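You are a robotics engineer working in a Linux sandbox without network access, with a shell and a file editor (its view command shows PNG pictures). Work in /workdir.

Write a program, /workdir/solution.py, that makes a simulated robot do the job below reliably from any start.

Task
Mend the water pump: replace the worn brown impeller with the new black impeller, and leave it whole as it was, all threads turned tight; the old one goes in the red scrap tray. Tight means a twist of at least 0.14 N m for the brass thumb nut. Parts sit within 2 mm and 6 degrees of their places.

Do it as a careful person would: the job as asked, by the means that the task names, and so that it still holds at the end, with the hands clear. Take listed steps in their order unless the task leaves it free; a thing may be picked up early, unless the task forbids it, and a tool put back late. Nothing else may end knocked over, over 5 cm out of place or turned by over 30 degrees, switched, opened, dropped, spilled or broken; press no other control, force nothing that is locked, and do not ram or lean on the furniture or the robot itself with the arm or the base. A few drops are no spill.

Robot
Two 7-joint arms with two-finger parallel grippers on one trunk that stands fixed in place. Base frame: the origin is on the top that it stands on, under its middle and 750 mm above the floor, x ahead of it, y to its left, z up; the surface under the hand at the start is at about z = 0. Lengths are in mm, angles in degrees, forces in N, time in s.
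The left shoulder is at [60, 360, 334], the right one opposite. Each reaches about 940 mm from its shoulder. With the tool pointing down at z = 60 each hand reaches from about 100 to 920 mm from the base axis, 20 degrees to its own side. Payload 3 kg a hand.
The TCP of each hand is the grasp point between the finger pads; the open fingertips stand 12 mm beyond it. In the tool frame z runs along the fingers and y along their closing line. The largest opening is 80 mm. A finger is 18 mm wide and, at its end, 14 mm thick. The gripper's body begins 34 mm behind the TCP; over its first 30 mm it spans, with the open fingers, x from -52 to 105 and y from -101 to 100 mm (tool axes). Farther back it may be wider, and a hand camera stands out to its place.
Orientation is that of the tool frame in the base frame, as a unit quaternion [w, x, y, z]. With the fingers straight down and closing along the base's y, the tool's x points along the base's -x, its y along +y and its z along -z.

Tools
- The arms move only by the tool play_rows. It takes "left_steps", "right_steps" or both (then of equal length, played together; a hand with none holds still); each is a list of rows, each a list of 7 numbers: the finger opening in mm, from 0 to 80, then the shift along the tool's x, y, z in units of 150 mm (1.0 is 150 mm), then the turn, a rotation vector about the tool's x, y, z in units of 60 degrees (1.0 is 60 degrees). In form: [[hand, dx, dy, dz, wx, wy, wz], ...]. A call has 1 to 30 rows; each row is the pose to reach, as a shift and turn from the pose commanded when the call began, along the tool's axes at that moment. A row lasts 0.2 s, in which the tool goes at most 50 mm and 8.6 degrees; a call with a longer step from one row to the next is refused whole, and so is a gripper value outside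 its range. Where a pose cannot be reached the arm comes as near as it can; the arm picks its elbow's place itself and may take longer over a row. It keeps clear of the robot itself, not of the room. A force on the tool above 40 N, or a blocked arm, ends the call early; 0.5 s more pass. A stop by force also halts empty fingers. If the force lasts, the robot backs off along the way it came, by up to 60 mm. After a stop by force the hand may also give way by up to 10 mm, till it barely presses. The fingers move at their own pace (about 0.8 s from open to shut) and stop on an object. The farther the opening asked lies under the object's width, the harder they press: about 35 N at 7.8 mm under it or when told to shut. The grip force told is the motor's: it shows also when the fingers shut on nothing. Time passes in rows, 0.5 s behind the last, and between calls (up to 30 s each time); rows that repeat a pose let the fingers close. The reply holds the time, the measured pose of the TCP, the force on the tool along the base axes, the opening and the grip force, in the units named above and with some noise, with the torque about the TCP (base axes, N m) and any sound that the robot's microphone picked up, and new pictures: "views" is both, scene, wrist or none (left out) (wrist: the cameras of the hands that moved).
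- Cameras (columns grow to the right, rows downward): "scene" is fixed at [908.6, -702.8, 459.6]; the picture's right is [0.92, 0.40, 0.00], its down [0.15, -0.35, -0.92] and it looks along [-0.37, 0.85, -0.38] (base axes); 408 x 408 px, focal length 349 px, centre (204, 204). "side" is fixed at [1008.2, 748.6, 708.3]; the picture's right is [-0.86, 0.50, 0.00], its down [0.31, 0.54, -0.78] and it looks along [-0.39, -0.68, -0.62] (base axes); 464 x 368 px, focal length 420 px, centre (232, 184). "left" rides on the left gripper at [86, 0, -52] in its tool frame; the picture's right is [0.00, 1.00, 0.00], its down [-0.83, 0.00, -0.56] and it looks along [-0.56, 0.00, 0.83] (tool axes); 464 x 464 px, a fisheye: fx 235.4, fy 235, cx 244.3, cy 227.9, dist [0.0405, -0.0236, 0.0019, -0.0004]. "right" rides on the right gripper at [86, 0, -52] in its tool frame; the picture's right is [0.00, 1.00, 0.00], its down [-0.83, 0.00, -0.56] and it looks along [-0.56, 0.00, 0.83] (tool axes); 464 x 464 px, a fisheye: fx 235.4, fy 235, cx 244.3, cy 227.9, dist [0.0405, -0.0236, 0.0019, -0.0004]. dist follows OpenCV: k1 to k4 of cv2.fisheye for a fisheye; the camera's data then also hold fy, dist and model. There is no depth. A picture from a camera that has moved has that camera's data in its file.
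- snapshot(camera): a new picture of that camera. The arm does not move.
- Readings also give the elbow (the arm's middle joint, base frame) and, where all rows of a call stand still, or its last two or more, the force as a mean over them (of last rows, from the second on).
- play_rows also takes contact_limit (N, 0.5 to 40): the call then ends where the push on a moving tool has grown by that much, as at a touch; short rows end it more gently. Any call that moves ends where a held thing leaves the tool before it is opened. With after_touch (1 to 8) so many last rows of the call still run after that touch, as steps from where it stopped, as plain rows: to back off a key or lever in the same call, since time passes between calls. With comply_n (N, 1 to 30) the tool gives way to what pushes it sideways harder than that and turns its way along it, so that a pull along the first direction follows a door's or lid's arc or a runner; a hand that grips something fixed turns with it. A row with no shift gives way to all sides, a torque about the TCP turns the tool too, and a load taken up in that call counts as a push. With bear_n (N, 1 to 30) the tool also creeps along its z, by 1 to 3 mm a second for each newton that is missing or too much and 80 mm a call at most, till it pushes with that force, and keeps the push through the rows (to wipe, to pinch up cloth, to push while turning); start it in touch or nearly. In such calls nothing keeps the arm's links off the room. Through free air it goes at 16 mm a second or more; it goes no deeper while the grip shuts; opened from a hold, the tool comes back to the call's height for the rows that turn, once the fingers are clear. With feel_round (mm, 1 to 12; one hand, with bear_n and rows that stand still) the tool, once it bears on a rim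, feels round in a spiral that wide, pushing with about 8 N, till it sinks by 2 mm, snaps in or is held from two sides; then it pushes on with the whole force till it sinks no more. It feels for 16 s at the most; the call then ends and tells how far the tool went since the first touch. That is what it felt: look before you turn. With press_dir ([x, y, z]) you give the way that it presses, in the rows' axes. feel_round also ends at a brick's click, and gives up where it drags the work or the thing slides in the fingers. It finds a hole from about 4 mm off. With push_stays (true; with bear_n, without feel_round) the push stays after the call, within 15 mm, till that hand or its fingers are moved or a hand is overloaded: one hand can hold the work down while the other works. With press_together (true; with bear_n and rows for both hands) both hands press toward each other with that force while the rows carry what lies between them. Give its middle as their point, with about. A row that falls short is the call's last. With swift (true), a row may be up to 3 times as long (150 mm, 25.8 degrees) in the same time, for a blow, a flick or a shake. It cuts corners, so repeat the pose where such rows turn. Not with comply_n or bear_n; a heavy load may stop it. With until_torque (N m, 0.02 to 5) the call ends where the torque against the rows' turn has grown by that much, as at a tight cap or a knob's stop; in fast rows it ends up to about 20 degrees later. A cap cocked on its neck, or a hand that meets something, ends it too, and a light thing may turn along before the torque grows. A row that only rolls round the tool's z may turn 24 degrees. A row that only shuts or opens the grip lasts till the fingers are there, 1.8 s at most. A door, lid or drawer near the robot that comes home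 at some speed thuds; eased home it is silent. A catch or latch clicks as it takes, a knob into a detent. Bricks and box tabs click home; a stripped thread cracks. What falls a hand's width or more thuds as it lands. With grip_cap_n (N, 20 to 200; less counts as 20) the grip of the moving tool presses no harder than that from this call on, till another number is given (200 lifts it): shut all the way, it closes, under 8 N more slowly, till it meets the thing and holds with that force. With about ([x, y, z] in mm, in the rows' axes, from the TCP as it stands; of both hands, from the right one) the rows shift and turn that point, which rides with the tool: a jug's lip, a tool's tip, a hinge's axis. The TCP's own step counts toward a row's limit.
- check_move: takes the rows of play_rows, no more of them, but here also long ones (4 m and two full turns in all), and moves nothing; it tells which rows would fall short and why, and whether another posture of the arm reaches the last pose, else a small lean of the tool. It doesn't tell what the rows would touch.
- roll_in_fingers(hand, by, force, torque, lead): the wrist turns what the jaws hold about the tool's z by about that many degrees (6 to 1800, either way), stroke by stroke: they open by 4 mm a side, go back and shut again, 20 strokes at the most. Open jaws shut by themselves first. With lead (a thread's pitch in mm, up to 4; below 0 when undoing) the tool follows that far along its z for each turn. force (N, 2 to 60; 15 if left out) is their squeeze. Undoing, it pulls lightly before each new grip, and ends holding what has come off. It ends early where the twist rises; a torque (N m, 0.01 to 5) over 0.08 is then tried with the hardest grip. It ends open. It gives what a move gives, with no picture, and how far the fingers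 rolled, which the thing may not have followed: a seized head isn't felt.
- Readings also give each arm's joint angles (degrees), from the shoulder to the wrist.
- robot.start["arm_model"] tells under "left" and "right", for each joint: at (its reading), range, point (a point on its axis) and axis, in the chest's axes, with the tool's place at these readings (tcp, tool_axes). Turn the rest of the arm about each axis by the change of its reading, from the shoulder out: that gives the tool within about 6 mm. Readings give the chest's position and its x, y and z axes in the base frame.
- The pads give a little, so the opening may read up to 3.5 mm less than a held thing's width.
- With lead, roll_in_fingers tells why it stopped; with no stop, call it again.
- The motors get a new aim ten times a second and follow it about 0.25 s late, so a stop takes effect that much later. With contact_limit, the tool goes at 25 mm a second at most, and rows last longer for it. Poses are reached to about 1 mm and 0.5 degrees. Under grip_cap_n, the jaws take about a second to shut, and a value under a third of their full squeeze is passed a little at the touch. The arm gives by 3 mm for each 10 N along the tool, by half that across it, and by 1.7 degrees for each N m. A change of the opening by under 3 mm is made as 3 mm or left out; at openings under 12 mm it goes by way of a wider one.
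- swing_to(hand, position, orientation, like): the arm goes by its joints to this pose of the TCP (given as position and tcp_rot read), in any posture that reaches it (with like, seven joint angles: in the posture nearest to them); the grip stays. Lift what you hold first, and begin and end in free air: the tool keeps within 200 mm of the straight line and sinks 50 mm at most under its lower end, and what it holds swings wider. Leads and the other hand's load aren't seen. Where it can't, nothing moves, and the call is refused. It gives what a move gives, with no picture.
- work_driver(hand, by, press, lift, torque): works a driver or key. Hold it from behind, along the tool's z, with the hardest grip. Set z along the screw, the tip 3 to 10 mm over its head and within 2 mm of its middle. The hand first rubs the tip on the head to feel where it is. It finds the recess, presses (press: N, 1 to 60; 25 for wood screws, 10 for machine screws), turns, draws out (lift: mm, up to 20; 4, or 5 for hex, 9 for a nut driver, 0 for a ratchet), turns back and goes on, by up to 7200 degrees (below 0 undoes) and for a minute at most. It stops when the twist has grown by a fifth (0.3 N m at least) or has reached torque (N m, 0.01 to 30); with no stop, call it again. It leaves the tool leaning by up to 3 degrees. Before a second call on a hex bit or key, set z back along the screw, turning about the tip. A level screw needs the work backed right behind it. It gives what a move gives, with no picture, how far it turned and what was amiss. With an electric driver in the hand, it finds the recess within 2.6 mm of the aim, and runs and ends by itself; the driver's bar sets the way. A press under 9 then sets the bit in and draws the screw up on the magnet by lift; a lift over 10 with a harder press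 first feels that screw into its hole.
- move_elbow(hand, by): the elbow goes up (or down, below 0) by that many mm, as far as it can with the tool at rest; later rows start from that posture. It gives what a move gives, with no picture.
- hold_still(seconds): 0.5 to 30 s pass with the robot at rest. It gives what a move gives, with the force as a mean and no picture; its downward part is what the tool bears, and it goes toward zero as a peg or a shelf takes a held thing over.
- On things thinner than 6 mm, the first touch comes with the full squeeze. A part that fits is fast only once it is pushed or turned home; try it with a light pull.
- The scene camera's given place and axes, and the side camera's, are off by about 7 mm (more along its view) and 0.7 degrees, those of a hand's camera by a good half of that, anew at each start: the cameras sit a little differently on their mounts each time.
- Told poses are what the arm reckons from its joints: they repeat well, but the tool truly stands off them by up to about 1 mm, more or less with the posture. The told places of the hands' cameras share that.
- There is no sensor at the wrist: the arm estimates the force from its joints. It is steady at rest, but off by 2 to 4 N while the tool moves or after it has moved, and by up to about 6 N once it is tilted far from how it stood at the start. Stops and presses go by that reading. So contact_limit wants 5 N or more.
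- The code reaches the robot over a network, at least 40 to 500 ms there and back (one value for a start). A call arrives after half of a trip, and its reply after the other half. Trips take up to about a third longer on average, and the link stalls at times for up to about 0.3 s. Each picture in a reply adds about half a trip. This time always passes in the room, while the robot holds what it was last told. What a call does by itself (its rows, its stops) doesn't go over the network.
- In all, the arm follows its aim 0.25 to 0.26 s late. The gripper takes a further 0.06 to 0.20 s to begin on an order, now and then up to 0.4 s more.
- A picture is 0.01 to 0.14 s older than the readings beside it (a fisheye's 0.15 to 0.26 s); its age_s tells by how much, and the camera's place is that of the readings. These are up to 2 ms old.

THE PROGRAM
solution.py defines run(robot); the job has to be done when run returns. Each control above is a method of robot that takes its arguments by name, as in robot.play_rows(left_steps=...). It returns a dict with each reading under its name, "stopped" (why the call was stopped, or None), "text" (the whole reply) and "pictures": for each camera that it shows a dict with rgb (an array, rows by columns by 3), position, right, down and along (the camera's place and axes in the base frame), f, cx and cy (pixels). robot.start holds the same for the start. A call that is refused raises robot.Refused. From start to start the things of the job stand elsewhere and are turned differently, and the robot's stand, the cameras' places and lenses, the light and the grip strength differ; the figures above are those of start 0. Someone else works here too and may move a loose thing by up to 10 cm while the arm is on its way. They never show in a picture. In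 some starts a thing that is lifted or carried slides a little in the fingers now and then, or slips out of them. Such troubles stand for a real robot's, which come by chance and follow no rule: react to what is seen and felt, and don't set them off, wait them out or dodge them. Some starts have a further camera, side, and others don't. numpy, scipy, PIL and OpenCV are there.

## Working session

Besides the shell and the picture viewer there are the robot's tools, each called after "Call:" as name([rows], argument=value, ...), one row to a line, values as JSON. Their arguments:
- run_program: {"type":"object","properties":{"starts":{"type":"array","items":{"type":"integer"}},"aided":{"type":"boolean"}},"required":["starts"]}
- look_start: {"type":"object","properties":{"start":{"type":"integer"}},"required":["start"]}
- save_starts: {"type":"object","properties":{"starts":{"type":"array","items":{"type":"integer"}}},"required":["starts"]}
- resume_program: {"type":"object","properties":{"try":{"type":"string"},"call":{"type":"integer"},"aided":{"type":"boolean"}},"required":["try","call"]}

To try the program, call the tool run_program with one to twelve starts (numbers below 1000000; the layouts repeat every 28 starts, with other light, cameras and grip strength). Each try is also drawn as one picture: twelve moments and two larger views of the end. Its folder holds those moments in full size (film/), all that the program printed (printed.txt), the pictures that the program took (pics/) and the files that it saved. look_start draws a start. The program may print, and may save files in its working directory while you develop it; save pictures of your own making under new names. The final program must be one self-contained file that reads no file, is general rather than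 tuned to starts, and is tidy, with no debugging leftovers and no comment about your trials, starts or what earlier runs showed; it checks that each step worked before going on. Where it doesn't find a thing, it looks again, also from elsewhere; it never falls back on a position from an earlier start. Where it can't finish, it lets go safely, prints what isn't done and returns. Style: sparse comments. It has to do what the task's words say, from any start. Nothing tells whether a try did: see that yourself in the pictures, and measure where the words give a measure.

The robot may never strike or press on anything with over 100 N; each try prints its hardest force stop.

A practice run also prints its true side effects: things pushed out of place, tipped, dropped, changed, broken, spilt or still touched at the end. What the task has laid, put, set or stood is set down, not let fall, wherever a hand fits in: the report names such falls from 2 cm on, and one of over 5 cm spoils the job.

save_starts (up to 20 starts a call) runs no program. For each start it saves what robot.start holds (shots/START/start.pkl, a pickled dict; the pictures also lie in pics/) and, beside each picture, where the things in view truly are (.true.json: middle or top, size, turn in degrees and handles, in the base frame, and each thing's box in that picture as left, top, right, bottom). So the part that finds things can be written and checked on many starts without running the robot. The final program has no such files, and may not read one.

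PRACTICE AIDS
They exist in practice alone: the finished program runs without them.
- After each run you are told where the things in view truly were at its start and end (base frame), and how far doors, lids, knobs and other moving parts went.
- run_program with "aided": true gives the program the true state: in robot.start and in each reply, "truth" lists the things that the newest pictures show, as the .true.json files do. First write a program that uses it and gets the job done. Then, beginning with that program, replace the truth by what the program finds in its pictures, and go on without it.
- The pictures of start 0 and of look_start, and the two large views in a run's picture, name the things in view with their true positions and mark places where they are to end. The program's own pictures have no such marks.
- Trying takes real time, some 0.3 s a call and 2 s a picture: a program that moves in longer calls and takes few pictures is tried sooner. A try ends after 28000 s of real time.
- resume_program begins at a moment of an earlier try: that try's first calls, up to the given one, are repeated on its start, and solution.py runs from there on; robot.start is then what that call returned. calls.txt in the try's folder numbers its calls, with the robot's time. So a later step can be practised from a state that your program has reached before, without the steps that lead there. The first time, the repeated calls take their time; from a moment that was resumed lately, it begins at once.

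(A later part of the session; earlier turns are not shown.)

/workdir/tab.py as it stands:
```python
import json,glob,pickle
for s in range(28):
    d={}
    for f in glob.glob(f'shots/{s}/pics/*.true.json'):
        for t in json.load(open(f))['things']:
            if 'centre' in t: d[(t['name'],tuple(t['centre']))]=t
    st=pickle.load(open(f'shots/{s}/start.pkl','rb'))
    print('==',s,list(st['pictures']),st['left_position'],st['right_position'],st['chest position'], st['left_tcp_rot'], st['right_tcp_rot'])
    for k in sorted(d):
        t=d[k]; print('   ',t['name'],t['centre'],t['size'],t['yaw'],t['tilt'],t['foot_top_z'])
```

View /workdir/tmp/m_scene0.png

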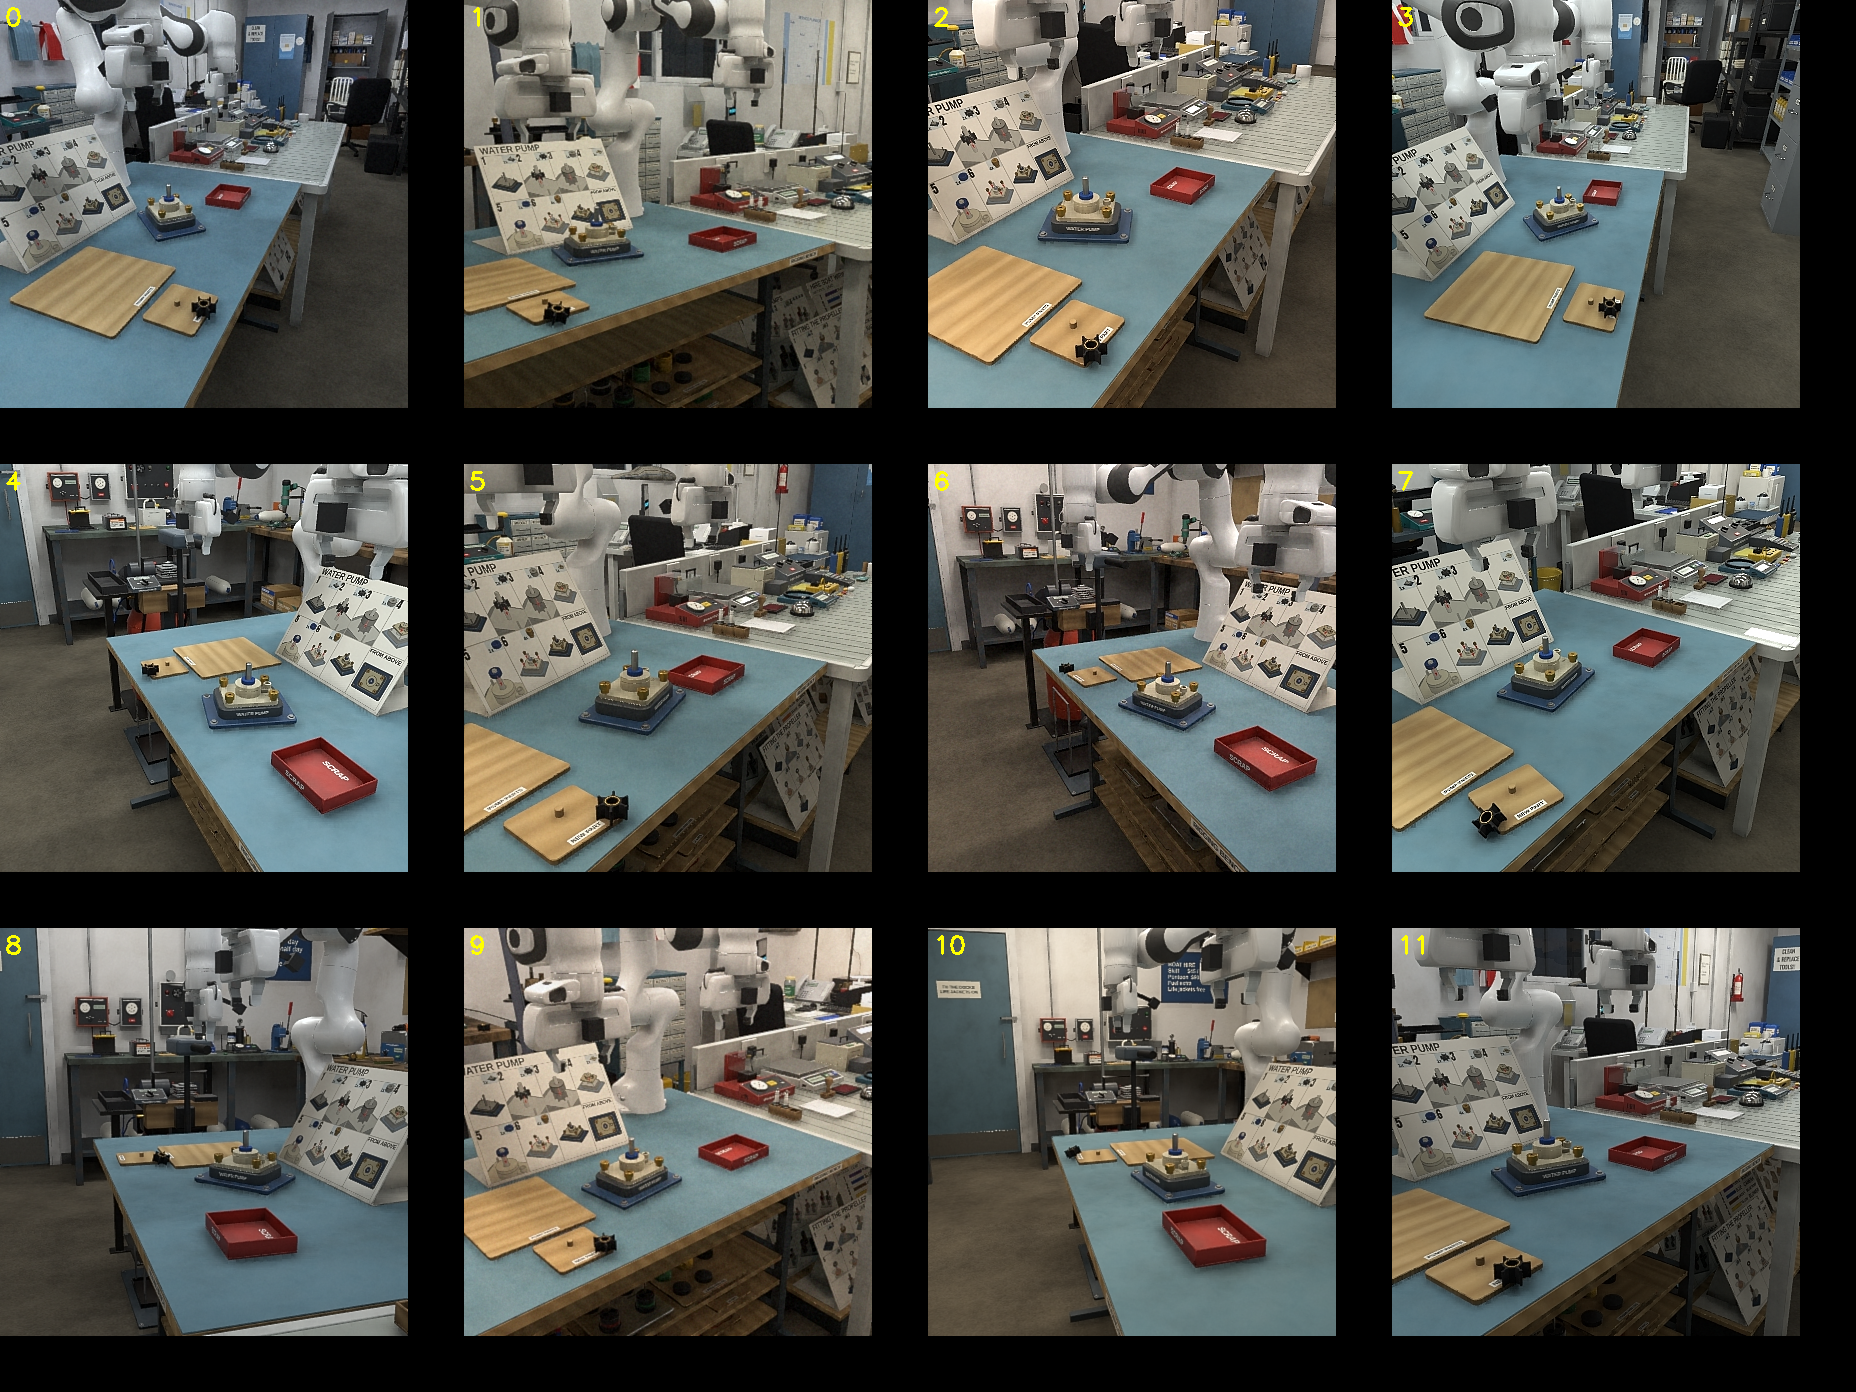

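View /workdir/tmp/m_right0.png

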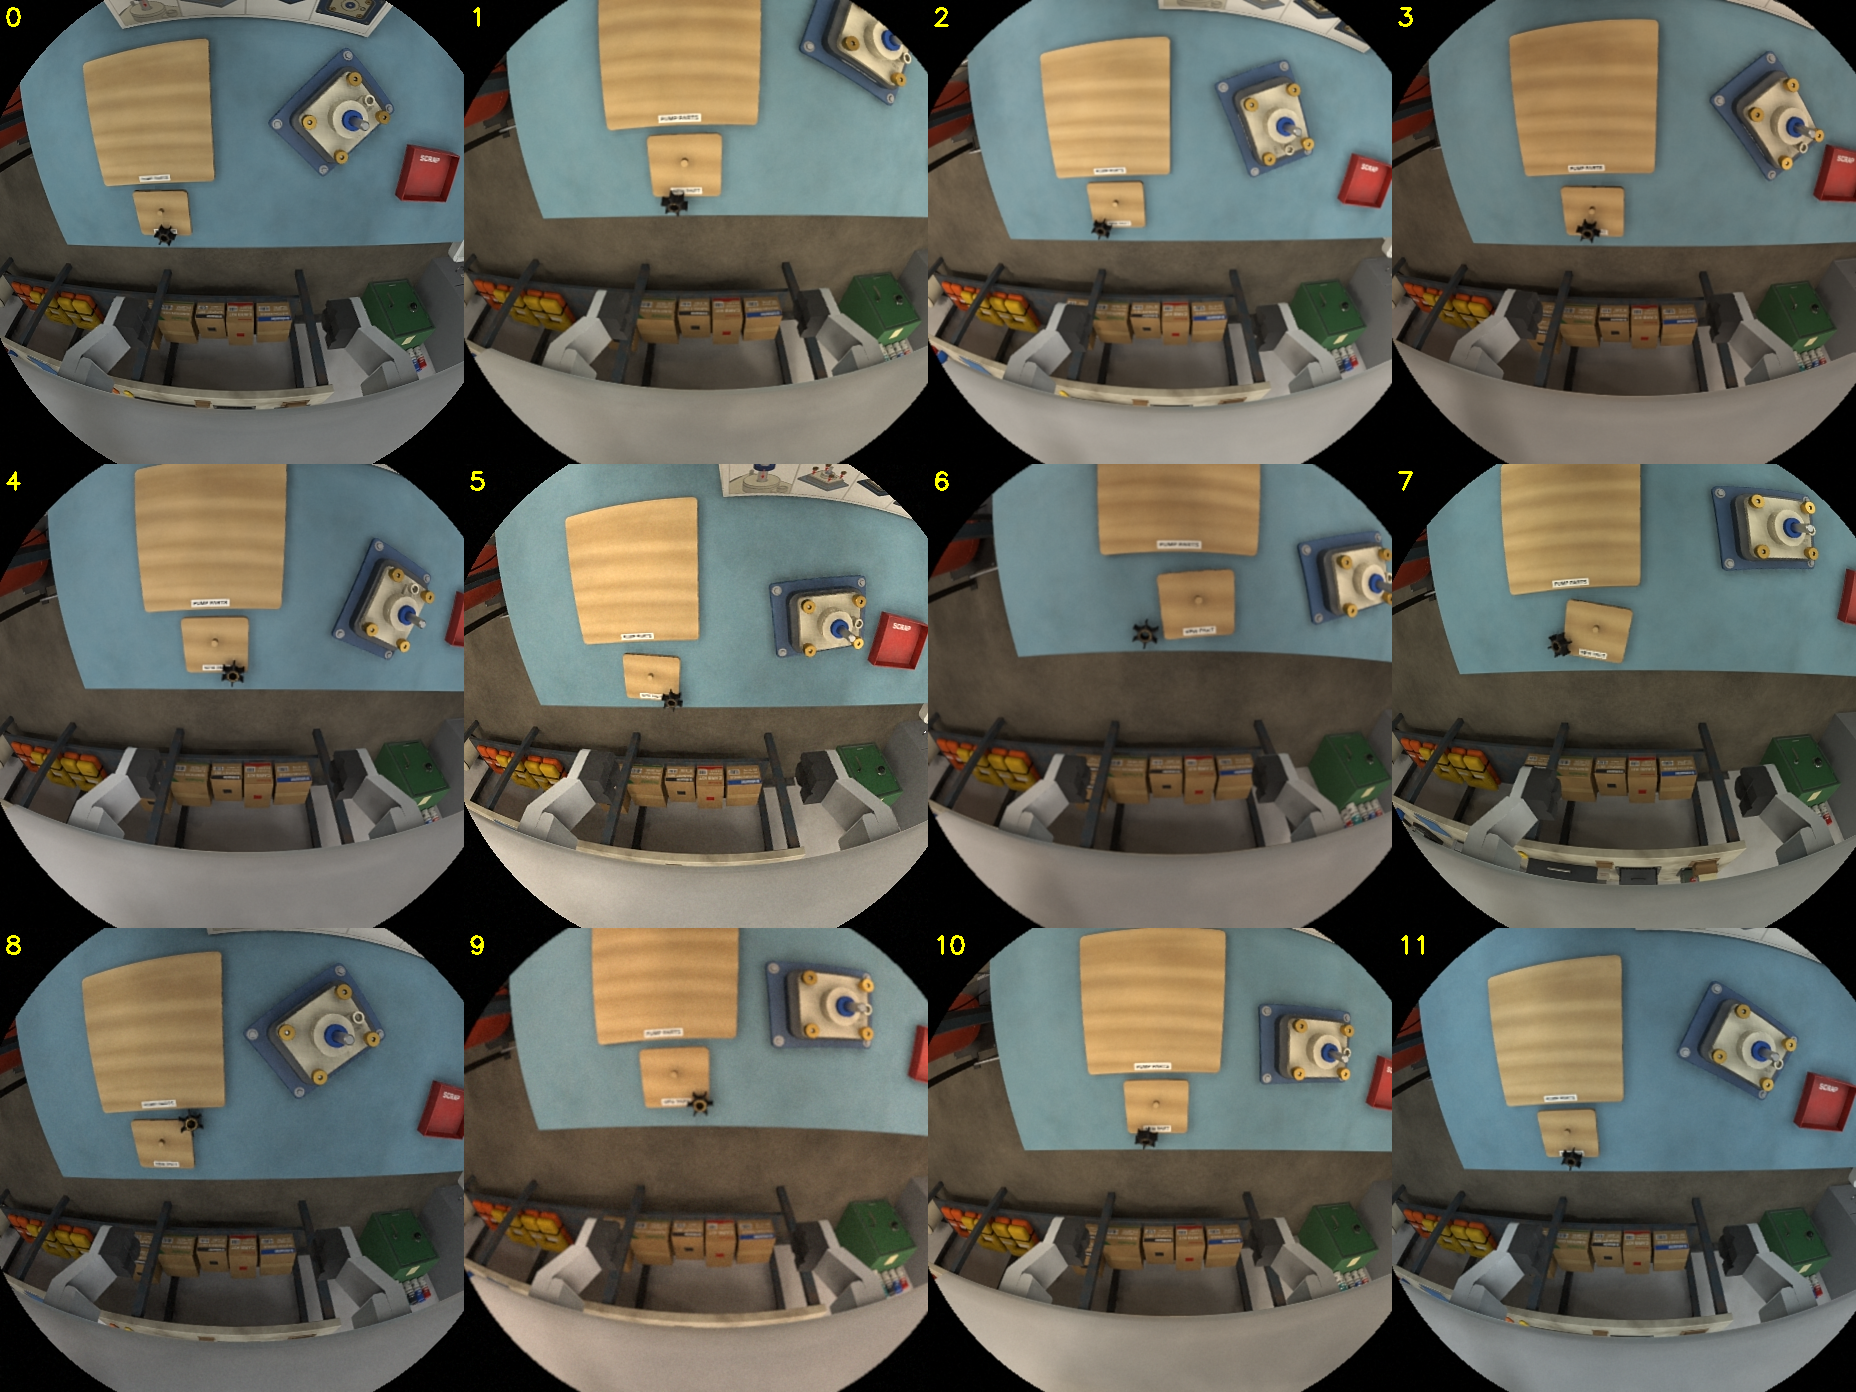

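```bash
cd /workdir; python3 tab.py > tmp/tab.txt; for n in "black impeller" "water pump base" "red scrap" "pump board" "new part" "leaflet"; do grep "$n" tmp/tab.txt; done; grep == tmp/tab.txt | cut -c1-110
```

```text
    black impeller [695.0, -199.0, 20.0] [43.0, 48.0, 22.0] -130.0 0 [9.0, 31.0]
    black impeller [709.0, -316.0, 18.0] [43.0, 48.0, 22.0] -79.0 18 [-1.0, 37.0]
    black impeller [697.0, -334.0, 20.0] [43.0, 48.0, 22.0] 68.0 0 [9.0, 31.0]
    black impeller [691.0, -207.0, 20.0] [43.0, 48.0, 22.0] -74.0 0 [9.0, 31.0]
    black impeller [696.0, -263.0, 20.0] [43.0, 48.0, 22.0] 24.0 0 [9.0, 31.0]
    black impeller [709.0, -291.0, 20.0] [43.0, 48.0, 22.0] -85.0 0 [9.0, 31.0]
    black impeller [708.0, -255.0, 11.0] [43.0, 48.0, 22.0] 84.0 0 [0.0, 22.0]
    black impeller [677.0, -282.0, 19.0] [43.0, 48.0, 22.0] -106.0 24 [0.0, 38.0]
    black impeller [599.0, -242.0, 18.0] [43.0, 48.0, 22.0] 33.0 18 [0.0, 36.0]
    black impeller [690.0, -240.0, 20.0] [43.0, 48.0, 22.0] 2.0 0 [9.0, 31.0]
    black impeller [706.0, -317.0, 19.0] [43.0, 48.0, 22.0] 131.0 21 [-3.0, 40.0]
    black impeller [697.0, -293.0, 20.0] [43.0, 48.0, 22.0] 75.0 0 [9.0, 31.0]
    black impeller [649.0, -131.0, 19.0] [43.0, 48.0, 22.0] 127.0 20 [-3.0, 40.0]
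    black impeller [678.0, -382.0, 11.0] [43.0, 48.0, 22.0] -49.0 0 [0.0, 22.0]
    black impeller [706.0, -293.0, 19.0] [43.0, 48.0, 22.0] -150.0 20 [-2.0, 40.0]
    black impeller [705.0, -291.0, 20.0] [43.0, 48.0, 22.0] 140.0 0 [9.0, 31.0]
    black impeller [700.0, -191.0, 20.0] [43.0, 48.0, 22.0] -54.0 0 [9.0, 31.0]
    black impeller [630.0, -158.0, 19.0] [43.0, 48.0, 22.0] -155.0 23 [-3.0, 41.0]
    black impeller [652.0, -314.0, 20.0] [43.0, 48.0, 22.0] 80.0 0 [9.0, 31.0]
    black impeller [653.0, -137.0, 20.0] [43.0, 48.0, 22.0] -156.0 0 [9.0, 31.0]
    black impeller [701.0, -360.0, 17.0] [43.0, 48.0, 22.0] 150.0 17 [-2.0, 36.0]
    black impeller [707.0, -451.0, 17.0] [43.0, 48.0, 22.0] -81.0 19 [-3.0, 38.0]
    black impeller [684.0, -308.0, 20.0] [43.0, 48.0, 22.0] -165.0 0 [9.0, 31.0]
    black impeller [627.0, -242.0, 20.0] [43.0, 48.0, 22.0] -105.0 0 [9.0, 31.0]
    black impeller [657.0, -229.0, 19.0] [43.0, 48.0, 22.0] -147.0 22 [-3.0, 40.0]
    black impeller [712.0, -323.0, 18.0] [43.0, 48.0, 22.0] -124.0 19 [-3.0, 38.0]
    black impeller [592.0, -235.0, 20.0] [43.0, 48.0, 22.0] 89.0 0 [9.0, 31.0]
    black impeller [652.0, -246.0, 18.0] [43.0, 48.0, 22.0] -136.0 19 [-3.0, 39.0]
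    water pump base [440.0, 137.0, 63.0] [200.0, 150.0, 125.0] 139.0 0 [0.0, 125.0]
    water pump base [408.0, -4.0, 63.0] [200.0, 150.0, 125.0] 73.0 0 [0.0, 125.0]
    water pump base [456.0, 7.0, 63.0] [200.0, 150.0, 125.0] 26.0 0 [0.0, 125.0]
    water pump base [458.0, 127.0, 63.0] [200.0, 150.0, 125.0] 46.0 0 [0.0, 125.0]
    water pump base [546.0, 16.0, 63.0] [200.0, 150.0, 125.0] 163.0 0 [0.0, 125.0]
    water pump base [517.0, 7.0, 63.0] [200.0, 150.0, 125.0] 102.0 0 [0.0, 125.0]
    water pump base [574.0, 108.0, 63.0] [200.0, 150.0, 125.0] 113.0 0 [0.0, 125.0]
    water pump base [448.0, 95.0, 63.0] [200.0, 150.0, 125.0] 101.0 0 [0.0, 125.0]
    water pump base [440.0, -27.0, 63.0] [200.0, 150.0, 125.0] 131.0 0 [0.0, 125.0]
    water pump base [501.0, -29.0, 63.0] [200.0, 150.0, 125.0] 97.0 0 [0.0, 125.0]
    water pump base [505.0, -11.0, 63.0] [200.0, 150.0, 125.0] 97.0 0 [0.0, 125.0]
    water pump base [457.0, 31.0, 63.0] [200.0, 150.0, 125.0] 68.0 0 [0.0, 125.0]
    water pump base [455.0, 109.0, 63.0] [200.0, 150.0, 125.0] 65.0 0 [0.0, 125.0]
    water pump base [538.0, 9.0, 63.0] [200.0, 150.0, 125.0] 83.0 0 [0.0, 125.0]
    water pump base [463.0, 5.0, 63.0] [200.0, 150.0, 125.0] 122.0 0 [0.0, 125.0]
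    water pump base [440.0, 23.0, 63.0] [200.0, 150.0, 125.0] 70.0 0 [0.0, 125.0]
    water pump base [559.0, 127.0, 63.0] [200.0, 150.0, 125.0] 124.0 0 [0.0, 125.0]
    water pump base [591.0, 65.0, 63.0] [200.0, 150.0, 125.0] 101.0 0 [0.0, 125.0]
    water pump base [455.0, 33.0, 63.0] [200.0, 150.0, 125.0] 48.0 0 [0.0, 125.0]
    water pump base [552.0, 125.0, 63.0] [200.0, 150.0, 125.0] 36.0 0 [0.0, 125.0]
    water pump base [560.0, -14.0, 63.0] [200.0, 150.0, 125.0] 120.0 0 [0.0, 125.0]
    water pump base [527.0, -85.0, 63.0] [200.0, 150.0, 125.0] 72.0 0 [0.0, 125.0]
    water pump base [514.0, -11.0, 63.0] [200.0, 150.0, 125.0] 38.0 0 [0.0, 125.0]
    water pump base [514.0, -7.0, 63.0] [200.0, 150.0, 125.0] 132.0 0 [0.0, 125.0]
    water pump base [558.0, -30.0, 63.0] [200.0, 150.0, 125.0] 72.0 0 [0.0, 125.0]
    water pump base [507.0, 26.0, 63.0] [200.0, 150.0, 125.0] 49.0 0 [0.0, 125.0]
    water pump base [477.0, 11.0, 63.0] [200.0, 150.0, 125.0] 123.0 0 [0.0, 125.0]
    water pump base [469.0, 9.0, 63.0] [200.0, 150.0, 125.0] 100.0 0 [0.0, 125.0]
    red scrap tray [538.0, 387.0, 15.0] [150.0, 120.0, 30.0] 91.0 0 [0.0, 30.0]
    red scrap tray [550.0, 316.0, 15.0] [150.0, 120.0, 30.0] 91.0 0 [0.0, 30.0]
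    red scrap tray [563.0, 305.0, 15.0] [150.0, 120.0, 30.0] 87.0 0 [0.0, 30.0]
    red scrap tray [543.0, 355.0, 15.0] [150.0, 120.0, 30.0] 92.0 0 [0.0, 30.0]
    red scrap tray [542.0, 287.0, 15.0] [150.0, 120.0, 30.0] 92.0 0 [0.0, 30.0]
    red scrap tray [552.0, 231.0, 15.0] [150.0, 120.0, 30.0] 89.0 0 [0.0, 30.0]
    red scrap tray [535.0, 394.0, 15.0] [150.0, 120.0, 30.0] 91.0 0 [0.0, 30.0]
    red scrap tray [533.0, 389.0, 15.0] [150.0, 120.0, 30.0] 92.0 0 [0.0, 30.0]
    red scrap tray [560.0, 315.0, 15.0] [150.0, 120.0, 30.0] 88.0 0 [0.0, 30.0]
    red scrap tray [539.0, 283.0, 15.0] [150.0, 120.0, 30.0] 91.0 0 [0.0, 30.0]
    red scrap tray [547.0, 266.0, 15.0] [150.0, 120.0, 30.0] 90.0 0 [0.0, 30.0]
    red scrap tray [551.0, 270.0, 15.0] [150.0, 120.0, 30.0] 89.0 0 [0.0, 30.0]
    red scrap tray [536.0, 440.0, 15.0] [150.0, 120.0, 30.0] 91.0 0 [0.0, 30.0]
    red scrap tray [548.0, 264.0, 15.0] [150.0, 120.0, 30.0] 89.0 0 [0.0, 30.0]
    red scrap tray [564.0, 288.0, 15.0] [150.0, 120.0, 30.0] 90.0 0 [0.0, 30.0]
    red scrap tray [538.0, 286.0, 15.0] [150.0, 120.0, 30.0] 91.0 0 [0.0, 30.0]
    red scrap tray [541.0, 382.0, 15.0] [150.0, 120.0, 30.0] 91.0 0 [0.0, 30.0]
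    red scrap tray [549.0, 379.0, 15.0] [150.0, 120.0, 30.0] 90.0 0 [0.0, 30.0]
    red scrap tray [557.0, 271.0, 15.0] [150.0, 120.0, 30.0] 89.0 0 [0.0, 30.0]
    red scrap tray [553.0, 413.0, 15.0] [150.0, 120.0, 30.0] 91.0 0 [0.0, 30.0]
    red scrap tray [537.0, 275.0, 15.0] [150.0, 120.0, 30.0] 90.0 0 [0.0, 30.0]
    red scrap tray [548.0, 230.0, 15.0] [150.0, 120.0, 30.0] 90.0 0 [0.0, 30.0]
    red scrap tray [561.0, 259.0, 15.0] [150.0, 120.0, 30.0] 89.0 0 [0.0, 30.0]
    red scrap tray [544.0, 272.0, 15.0] [150.0, 120.0, 30.0] 91.0 0 [0.0, 30.0]
    red scrap tray [547.0, 254.0, 15.0] [150.0, 120.0, 30.0] 89.0 0 [0.0, 30.0]
    red scrap tray [549.0, 256.0, 15.0] [150.0, 120.0, 30.0] 89.0 0 [0.0, 30.0]
    red scrap tray [554.0, 275.0, 15.0] [150.0, 120.0, 30.0] 90.0 0 [0.0, 30.0]
    red scrap tray [536.0, 267.0, 15.0] [150.0, 120.0, 30.0] 91.0 0 [0.0, 30.0]
    pump board [445.0, -200.0, 5.0] [240.0, 260.0, 9.0] 90.0 0 [0.0, 9.0]
    pump board [445.0, -300.0, 5.0] [240.0, 260.0, 9.0] 90.0 0 [0.0, 9.0]
    pump board [445.0, -300.0, 5.0] [240.0, 260.0, 9.0] 90.0 0 [0.0, 9.0]
    pump board [445.0, -200.0, 5.0] [240.0, 260.0, 9.0] 90.0 0 [0.0, 9.0]
    pump board [445.0, -300.0, 5.0] [240.0, 260.0, 9.0] 90.0 0 [0.0, 9.0]
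    pump board [445.0, -350.0, 5.0] [240.0, 260.0, 9.0] 90.0 0 [0.0, 9.0]
    pump board [445.0, -200.0, 5.0] [240.0, 260.0, 9.0] 90.0 0 [0.0, 9.0]
    pump board [445.0, -250.0, 5.0] [240.0, 260.0, 9.0] 90.0 0 [0.0, 9.0]
    pump board [445.0, -300.0, 5.0] [240.0, 260.0, 9.0] 90.0 0 [0.0, 9.0]
    pump board [445.0, -300.0, 5.0] [240.0, 260.0, 9.0] 90.0 0 [0.0, 9.0]
    pump board [445.0, -300.0, 5.0] [240.0, 260.0, 9.0] 90.0 0 [0.0, 9.0]
    pump board [445.0, -300.0, 5.0] [240.0, 260.0, 9.0] 90.0 0 [0.0, 9.0]
    pump board [445.0, -200.0, 5.0] [240.0, 260.0, 9.0] 90.0 0 [0.0, 9.0]
    pump board [440.0, -282.0, 5.0] [240.0, 260.0, 9.0] 89.0 0 [0.0, 9.0]
    pump board [445.0, -300.0, 5.0] [240.0, 260.0, 9.0] 90.0 0 [0.0, 9.0]
    pump board [442.0, -327.0, 5.0] [240.0, 260.0, 9.0] 90.0 0 [0.0, 9.0]
    pump board [445.0, -200.0, 5.0] [240.0, 260.0, 9.0] 90.0 0 [0.0, 9.0]
    pump board [445.0, -200.0, 5.0] [240.0, 260.0, 9.0] 90.0 0 [0.0, 9.0]
    pump board [445.0, -300.0, 5.0] [240.0, 260.0, 9.0] 90.0 0 [0.0, 9.0]
    pump board [441.0, -208.0, 5.0] [240.0, 260.0, 9.0] 90.0 0 [0.0, 9.0]
    pump board [445.0, -300.0, 5.0] [240.0, 260.0, 9.0] 90.0 0 [0.0, 9.0]
    pump board [445.0, -400.0, 5.0] [240.0, 260.0, 9.0] 90.0 0 [0.0, 9.0]
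    pump board [445.0, -300.0, 5.0] [240.0, 260.0, 9.0] 90.0 0 [0.0, 9.0]
    pump board [441.0, -325.0, 5.0] [240.0, 260.0, 9.0] 91.0 0 [0.0, 9.0]
    pump board [445.0, -300.0, 5.0] [240.0, 260.0, 9.0] 90.0 0 [0.0, 9.0]
    pump board [445.0, -300.0, 5.0] [240.0, 260.0, 9.0] 90.0 0 [0.0, 9.0]
    pump board [445.0, -300.0, 5.0] [240.0, 260.0, 9.0] 90.0 0 [0.0, 9.0]
    pump board [445.0, -300.0, 5.0] [240.0, 260.0, 9.0] 90.0 0 [0.0, 9.0]
    new part board [648.0, -199.0, 11.0] [120.0, 110.0, 21.0] 88.0 0 [0.0, 21.0]
    new part board [645.0, -295.0, 11.0] [120.0, 110.0, 21.0] 90.0 0 [0.0, 21.0]
    new part board [645.0, -295.0, 11.0] [120.0, 110.0, 21.0] 90.0 0 [0.0, 21.0]
    new part board [657.0, -195.0, 11.0] [120.0, 110.0, 21.0] 88.0 0 [0.0, 21.0]
    new part board [645.0, -295.0, 11.0] [120.0, 110.0, 21.0] 90.0 0 [0.0, 21.0]
    new part board [662.0, -334.0, 11.0] [120.0, 110.0, 21.0] 84.0 0 [0.0, 21.0]
    new part board [660.0, -170.0, 11.0] [120.0, 110.0, 21.0] 96.0 0 [0.0, 21.0]
    new part board [660.0, -212.0, 11.0] [120.0, 110.0, 21.0] 78.0 0 [0.0, 21.0]
    new part board [652.0, -307.0, 11.0] [120.0, 110.0, 21.0] 88.0 0 [0.0, 21.0]
    new part board [646.0, -284.0, 11.0] [120.0, 110.0, 21.0] 90.0 0 [0.0, 21.0]
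    new part board [645.0, -295.0, 11.0] [120.0, 110.0, 21.0] 90.0 0 [0.0, 21.0]
    new part board [645.0, -295.0, 11.0] [120.0, 110.0, 21.0] 90.0 0 [0.0, 21.0]
    new part board [657.0, -197.0, 11.0] [120.0, 110.0, 21.0] 91.0 0 [0.0, 21.0]
    new part board [654.0, -269.0, 11.0] [120.0, 110.0, 21.0] 91.0 0 [0.0, 21.0]
    new part board [645.0, -295.0, 11.0] [120.0, 110.0, 21.0] 90.0 0 [0.0, 21.0]
    new part board [663.0, -302.0, 11.0] [120.0, 110.0, 21.0] 82.0 0 [0.0, 21.0]
    new part board [664.0, -185.0, 11.0] [120.0, 110.0, 21.0] 91.0 0 [0.0, 21.0]
    new part board [665.0, -220.0, 11.0] [120.0, 110.0, 21.0] 94.0 0 [0.0, 21.0]
    new part board [662.0, -315.0, 11.0] [120.0, 110.0, 21.0] 80.0 0 [0.0, 21.0]
    new part board [655.0, -196.0, 11.0] [120.0, 110.0, 21.0] 93.0 0 [0.0, 21.0]
    new part board [645.0, -295.0, 11.0] [120.0, 110.0, 21.0] 90.0 0 [0.0, 21.0]
    new part board [645.0, -395.0, 11.0] [120.0, 110.0, 21.0] 90.0 0 [0.0, 21.0]
    new part board [653.0, -340.0, 11.0] [120.0, 110.0, 21.0] 91.0 0 [0.0, 21.0]
    new part board [652.0, -303.0, 11.0] [120.0, 110.0, 21.0] 84.0 0 [0.0, 21.0]
    new part board [649.0, -295.0, 11.0] [120.0, 110.0, 21.0] 90.0 0 [0.0, 21.0]
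    new part board [648.0, -322.0, 11.0] [120.0, 110.0, 21.0] 91.0 0 [0.0, 21.0]
    new part board [661.0, -294.0, 11.0] [120.0, 110.0, 21.0] 90.0 0 [0.0, 21.0]
    new part board [652.0, -314.0, 11.0] [120.0, 110.0, 21.0] 93.0 0 [0.0, 21.0]
    water pump leaflet [183.0, -18.0, 133.0] [420.0, 193.0, 265.0] 88.0 0 [0.0, 265.0]
    water pump leaflet [165.0, -7.0, 133.0] [420.0, 193.0, 265.0] 90.0 0 [0.0, 265.0]
    water pump leaflet [173.0, 3.0, 133.0] [420.0, 193.0, 265.0] 94.0 0 [0.0, 265.0]
    water pump leaflet [205.0, 77.0, 133.0] [420.0, 193.0, 265.0] 87.0 0 [0.0, 265.0]
    water pump leaflet [180.0, 35.0, 133.0] [420.0, 193.0, 265.0] 92.0 0 [0.0, 265.0]
== 0 ['scene', 'right', 'left', 'side'] [482.1, 436.4, 307.7] [484.3, -27.8, 372.0] [0.0, 0.0, 333.8] [0.0, 0.
== 1 ['scene', 'right', 'left', 'side'] [616.7, 303.8, 384.5] [603.9, -254.7, 321.6] [-0.1, -0.1, 334.0] [0.00
== 2 ['scene', 'right', 'left', 'side'] [511.4, 176.9, 359.5] [501.5, -176.1, 392.2] [-0.1, -0.1, 333.9] [0.0,
== 3 ['scene', 'right', 'left', 'side'] [522.7, 314.9, 358.1] [514.0, -118.5, 344.3] [0.2, -0.1, 334.0] [0.0, 
== 4 ['scene', 'right', 'left', 'side'] [562.4, 307.0, 395.9] [560.0, -240.1, 348.0] [-0.1, -0.0, 334.0] [-0.0
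== 5 ['scene', 'right', 'left', 'side'] [513.0, 256.5, 313.4] [487.0, -212.7, 377.2] [0.1, -0.2, 333.9] [0.0, 
== 6 ['scene', 'right', 'left', 'side'] [515.3, 357.5, 327.1] [661.7, -212.1, 326.2] [0.0, -0.1, 334.0] [0.0, 
== 7 ['scene', 'right', 'left', 'side'] [529.6, 382.9, 383.9] [596.6, -130.4, 372.5] [0.0, -0.2, 333.9] [0.0, 
== 8 ['scene', 'right', 'left', 'side'] [539.5, 227.6, 414.7] [504.3, -160.2, 342.2] [-0.0, -0.0, 334.0] [0.0,
== 9 ['scene', 'right', 'left', 'side'] [566.2, 234.6, 370.0] [620.7, -223.5, 360.6] [-0.1, -0.1, 334.0] [-0.0
== 10 ['scene', 'right', 'left', 'side'] [489.1, 208.2, 399.7] [563.1, -268.2, 368.2] [-0.0, -0.0, 334.1] [0.0
== 11 ['scene', 'right', 'left', 'side'] [520.5, 198.5, 343.8] [501.9, -158.0, 368.2] [-0.0, -0.0, 334.1] [-0.
== 12 ['scene', 'right', 'left', 'side'] [504.0, 329.9, 415.2] [603.0, -121.5, 373.3] [0.3, -0.1, 334.0] [0.00
== 13 ['scene', 'right', 'left', 'side'] [630.2, 262.4, 332.2] [615.2, -326.7, 367.1] [0.2, -0.0, 333.9] [0.0,
== 14 ['scene', 'right', 'left', 'side'] [577.7, 257.5, 398.7] [661.4, -196.0, 316.0] [-0.0, 0.2, 334.0] [0.0,
== 15 ['scene', 'right', 'left', 'side'] [556.4, 212.5, 404.0] [606.0, -279.7, 334.5] [0.1, 0.1, 334.0] [0.0, 
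== 16 ['scene', 'right', 'left', 'side'] [494.8, 338.4, 356.7] [621.8, -116.6, 313.1] [0.1, -0.0, 334.3] [0.0,
== 17 ['scene', 'right', 'left', 'side'] [567.0, 402.2, 366.4] [567.6, -177.0, 346.9] [0.0, 0.0, 334.0] [0.0, 
== 18 ['scene', 'right', 'left', 'side'] [474.6, 277.0, 315.8] [565.5, -225.8, 391.4] [-0.0, -0.1, 334.0] [0.0
== 19 ['scene', 'right', 'left', 'side'] [497.8, 391.9, 409.3] [656.1, -120.9, 324.2] [0.1, -0.1, 334.0] [-0.0
== 20 ['scene', 'right', 'left', 'side'] [501.4, 152.8, 370.1] [530.6, -197.8, 334.2] [0.1, 0.1, 333.9] [0.0, 
== 21 ['scene', 'right', 'left', 'side'] [547.1, 152.6, 403.0] [614.0, -295.5, 342.7] [0.1, 0.1, 334.1] [0.0, 
== 22 ['scene', 'right', 'left', 'side'] [554.2, 175.4, 384.6] [595.0, -321.6, 392.6] [0.0, -0.1, 333.9] [0.0,
== 23 ['scene', 'right', 'left', 'side'] [511.3, 236.9, 390.8] [570.7, -286.1, 313.2] [0.0, 0.1, 334.0] [0.0, 
== 24 ['scene', 'right', 'left', 'side'] [575.9, 175.1, 408.4] [507.6, -199.0, 380.1] [-0.1, -0.1, 334.1] [0.0
== 25 ['scene', 'right', 'left', 'side'] [478.9, 249.3, 390.8] [662.1, -207.7, 363.2] [-0.2, 0.1, 333.9] [-0.0
== 26 ['scene', 'right', 'left', 'side'] [523.1, 251.7, 333.1] [540.1, -241.4, 396.1] [0.1, -0.0, 333.9] [0.0,
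== 27 ['scene', 'right', 'left', 'side'] [529.5, 234.2, 343.9] [615.5, -234.0, 363.4] [0.0, -0.0, 334.0] [0.0,
```

```bash
cd /workdir; mkdir -p dev; cat > dev/lib0.py <<'E'
import numpy as np, cv2, time
from scipy.spatial.transform import Rotation as Rot

def quat_R(q):
    return Rot.from_quat([q[1], q[2], q[3], q[0]]).as_matrix()
def R_quat(R):
    q = Rot.from_matrix(R).as_quat(); return [q[3], q[0], q[1], q[2]]
DOWN = np.diag([-1., 1, -1])
def down(yaw, pitch=0, roll=0):
    return Rot.from_euler('z', yaw, degrees=True).as_matrix() @ DOWN @ Rot.from_euler('yx', [pitch, roll], degrees=True).as_matrix()

class Arm:
    def __init__(s, robot, hand):
        s.r, s.h = robot, hand
        s.take(robot.start); s.grip = 80
    def take(s, o):
        s.o = o
        s.p = np.array(o[s.h + '_position'], float); s.R = quat_R(o[s.h + '_tcp_rot'])
        s.f = np.array(o[s.h + '_force']); s.w = o[s.h + '_gripper_width']; s.q = o[s.h + '_joint angles']
        return o
    def rows(s, rows, **k):
        return s.take(s.r.play_rows(**{s.h + '_steps': [[float(v) for v in r] for r in rows]}, **k))
    def go(s, p, R=None, grip=None, step=40, astep=8, hold=0, **k):
        if grip is not None: s.grip = grip
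        R = s.R if R is None else R
        d = s.R.T @ (np.array(p, float) - s.p)
        w = Rot.from_matrix(s.R.T @ R).as_rotvec(degrees=True)
        n = int(max(1, np.ceil(np.linalg.norm(d) / step), np.ceil(np.linalg.norm(w) / astep)))
        if n + hold > 30:
            fr = 25 / n
            s.go(s.p + (np.array(p) - s.p) * fr, s.R @ Rot.from_rotvec(w * fr, degrees=True).as_matrix(), None, step, astep)
            return s.go(p, R, None, step, astep, hold, **k)
        rows = [[s.grip, *(d * i / n / 150), *(w * i / n / 60)] for i in range(1, n + 1)]
        return s.rows(rows + [rows[-1]] * hold, **k)
    def show(s, tag=''):
        o = s.o
        print(tag, 't', o['t'], 'p', s.p, 'yaw %.1f' % np.degrees(np.arctan2(-s.R[1,0], -s.R[0,0])), 'z', s.R[:,2].round(3), 'f', s.f, 'T', o[s.h+'_ft_torque'], 'w', s.w, 'gf', o[s.h+'_gripper_force'], 'q', s.q, 'stop', o['stopped'])
E
cat > dev/e1.py <<'E'
def run(robot):
    a = Arm(robot, 'right'); l = Arm(robot, 'left')
    P = np.array([440., 137, 0])
    def snap(tag):
        a.show(tag); o = robot.snapshot(camera='right'); return o
    a.go([484, -28, 300], down(90)); a.show()
    a.go([420, -100, 290], down(180)); o = snap('leaf')
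    print(o.keys(), o['text'])
    a.go([380, -120, 250], down(180, -25)); snap('leaf2')
    a.go([380, 0, 250], down(180, -25)); snap('leaf3')
    a.go([380, 100, 250], down(180, -25)); snap('leaf4')
    a.go([330, -120, 270], down(180, -10)); snap('leaf5')
    a.go([330, 20, 270], down(180, -10)); snap('leaf6')
    a.go([440, 137, 200], down(180)); snap('pump')
    a.go([440, 137, 160], down(139)); snap('pump')
    a.go([440, 137, 160], down(49)); snap('pump')
    a.go([440, 137, 160], down(0)); snap('pump')
    a.go([500, 137, 160], down(0)); snap('pump')
    a.go([695, -199, 150], down(0)); snap('imp')
    a.go([695, -199, 70], down(0)); snap('imp')
    a.go([760, -199, 70], down(0)); snap('imp')
    print(a.o['text'])
E
cat dev/lib0.py dev/e1.py > solution.py
```

```text
(no output)
```

Call:
run_program(starts=[0], aided=true)

```text
start 0: the program ran to its end; ended at 39 s after 29 calls; force stops 0; side effects: none; picture: runs/003_start0/film.png
truly, at the start (base frame, mm): water pump base middle [440.0, 137.0, 63.0], turned 139.0 degrees; black impeller middle [695.0, -199.0, 20.0], turned -130.0 degrees; cream pump housing middle [440.0, 137.0, 59.0], turned 139.0 degrees; blue slinger ring middle [440.0, 137.0, 81.0], turned 139.0 degrees; brass thumb nut middle [451.0, 74.0, 59.0], turned 139.0 degrees; brass thumb nut middle [376.0, 139.0, 59.0], turned 139.0 degrees; brass thumb nut middle [504.0, 134.0, 59.0], turned 139.0 degrees; brass thumb nut middle [428.0, 200.0, 59.0], turned 139.0 degrees; red scrap tray top [538.0, 387.0, 4.0], turned 91.0 degrees; red scrap tray middle [538.0, 387.0, 15.0], turned 91.0 degrees; pump board middle [445.0, -200.0, 5.0], turned 90.0 degrees; water pump leaflet middle [183.0, -18.0, 133.0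], turned 88.0 degrees; used spark plug middle [426.0, 745.0, 45.0], turned 0.0 degrees; used spark plug middle [390.0, 745.0, 45.0], turned 0.0 degrees; spark plug block middle [426.0, 745.0, 15.0], turned 0.0 degrees; new part board middle [648.0, -199.0, 11.0], turned 88.0 degrees
truly, at the end (base frame, mm): water pump base middle [440.0, 137.0, 63.0], turned 139.0 degrees; black impeller middle [695.0, -199.0, 20.0], turned -130.0 degrees; cream pump housing middle [440.0, 137.0, 59.0], turned 139.0 degrees; blue slinger ring middle [440.0, 137.0, 81.0], turned 139.0 degrees; brass thumb nut middle [451.0, 74.0, 59.0], turned 139.0 degrees; brass thumb nut middle [376.0, 139.0, 59.0], turned 139.0 degrees; brass thumb nut middle [504.0, 134.0, 59.0], turned 139.0 degrees; brass thumb nut middle [428.0, 200.0, 59.0], turned 139.0 degrees; red scrap tray top [538.0, 387.0, 4.0], turned 91.0 degrees; new part board middle [648.0, -199.0, 11.0], turned 88.0 degrees; red scrap tray middle [538.0, 387.0, 15.0], turned 91.0 degrees; pump board middle [445.0, -200.0, 5.0], turned 90.0 degrees; used spark plug middle [426.0, 745.0, 45.0], turned 0.0 degrees; used spark plug middle [390.0, 745.0, 45.0], turned 0.0 degrees; spark plug block middle [426.0, 745.0, 15.0], turned 0.0 degrees
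85] f [ 1.1  1.2 -0.8] T [-0.17, 0.16, 0.02] w 80.1 gf 0.2 q [40.6, -24.0, -1.7, 151.7, 6.5, 60.1, -144.6] stop None
leaf6 t 17.6 p [329.7  20.4 269.3] yaw -179.9 z [-0.173 -0.002 -0.985] f [-0.9  0.9  1.7] T [-0.1, -0.08, 0.0] w 80.1 gf 0.0 q [46.3, -6.1, 5.7, 134.3, 9.9, 58.4, -133.8] stop None
pump t 20.0 p [440.1 136.6 201. ] yaw -180.0 z [-0.004 -0.    -1.   ] f [ 0.2 -0.6  0.5] T [-0.01, 0.03, 0.02] w 80.1 gf 0.1 q [47.4, 21.8, 5.5, 109.1, -2.5, 49.3, -125.8] stop None
pump t 22.6 p [440.5 137.  159.7] yaw 138.7 z [ 0.004 -0.001 -1.   ] f [0.  0.3 0.6] T [-0.09, -0.01, 0.05] w 80.1 gf 0.0 q [55.0, 25.5, -2.5, 110.3, 1.3, 44.2, -86.9] stop None
pump t 26.4 p [439.9 137.6 160. ] yaw 49.0 z [ 0.002  0.005 -1.   ] f [ 1.   1.1 -2.6] T [-0.14, 0.08, 0.0] w 80.1 gf 0.1 q [68.2, 26.4, -16.6, 110.2, 10.5, 44.5, -3.2] stop None
pump t 29.1 p [439.7 137.2 160.2] yaw 0.3 z [-0.004 -0.    -1.   ] f [ 0.3  1.9 -0.2] T [-0.34, 0.03, 0.03] w 80.1 gf 0.0 q [76.3, 28.0, -25.4, 109.6, 16.4, 46.0, 41.7] stop None
pump t 30.9 p [499.9 136.2 159.1] yaw 0.1 z [-0.006 -0.002 -1.   ] f [ 0.1 -1.   0.8] T [0.06, -0.04, -0.05] w 80.1 gf 0.1 q [69.9, 34.0, -24.5, 100.0, 17.8, 50.2, 37.4] stop None
imp t 34.2 p [ 694.7 -199.6  152.1] yaw -0.1 z [ 0.006 -0.    -1.   ] f [-0.8 -0.1 -0.5] T [-0.05, -0.07, 0.03] w 80.1 gf 0.0 q [41.2, 34.6, -30.2, 102.5, 22.3, 48.6, 0.5] stop None
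imp t 36.2 p [ 695.4 -198.5   70.8] yaw -0.1 z [ 0.002 -0.004 -1.   ] f [-0.7 -0.4 -2.2] T [-0.12, -0.03, -0.01] w 80.1 gf 0.0 q [39.0, 43.4, -26.9, 101.1, 27.3, 42.0, -2.2] stop None
imp t 38.0 p [ 759.8 -199.2   70.7] yaw 0.0 z [-0.002  0.004 -1.   ] f [-1.   0.1 -0.9] T [-0.05, -0.14, -0.03] w 80.1 gf 0.1 q [32.6, 52.7, -25.3, 82.9, 26.4, 50.3, -0.9] stop None
t: 38.0
left_position: [482.0, 436.5, 307.8]
left_tcp_rot: [0.0, 0.0, 1.0, 0.0]
left_force: [-0.8, 1.7, -0.8]
left_ft_torque: [-0.27, -0.08, 0.15]
left_gripper_width: 80.1
left_gripper_force: 0.0
left_joint angles: [-10.9, -18.9, 0.6, 142.7, 0.2, 56.1, -10.4]
left_elbow: [36.0, 355.1, 659.8]
right_position: [759.8, -199.2, 70.7]
right_tcp_rot: [-0.001, 0.0, 1.0, 0.002]
right_force: [-1.0, 0.1, -0.9]
right_ft_torque: [-0.05, -0.14, -0.03]
right_gripper_width: 80.1
right_gripper_force: 0.1
right_joint angles: [32.6, 52.7, -25.3, 82.9, 26.4, 50.3, -0.9]
right_elbow: [329.1, -229.9, 466.2]
right joints allow a turn about the tool's z of: [130.0, -240.0]
chest position: [0.0, 0.0, 333.8]
chest axes: [[1.0, 0.0, 0.0], [0.0, 1.0, 0.0], [0.0, 0.0, 1.0]]
```

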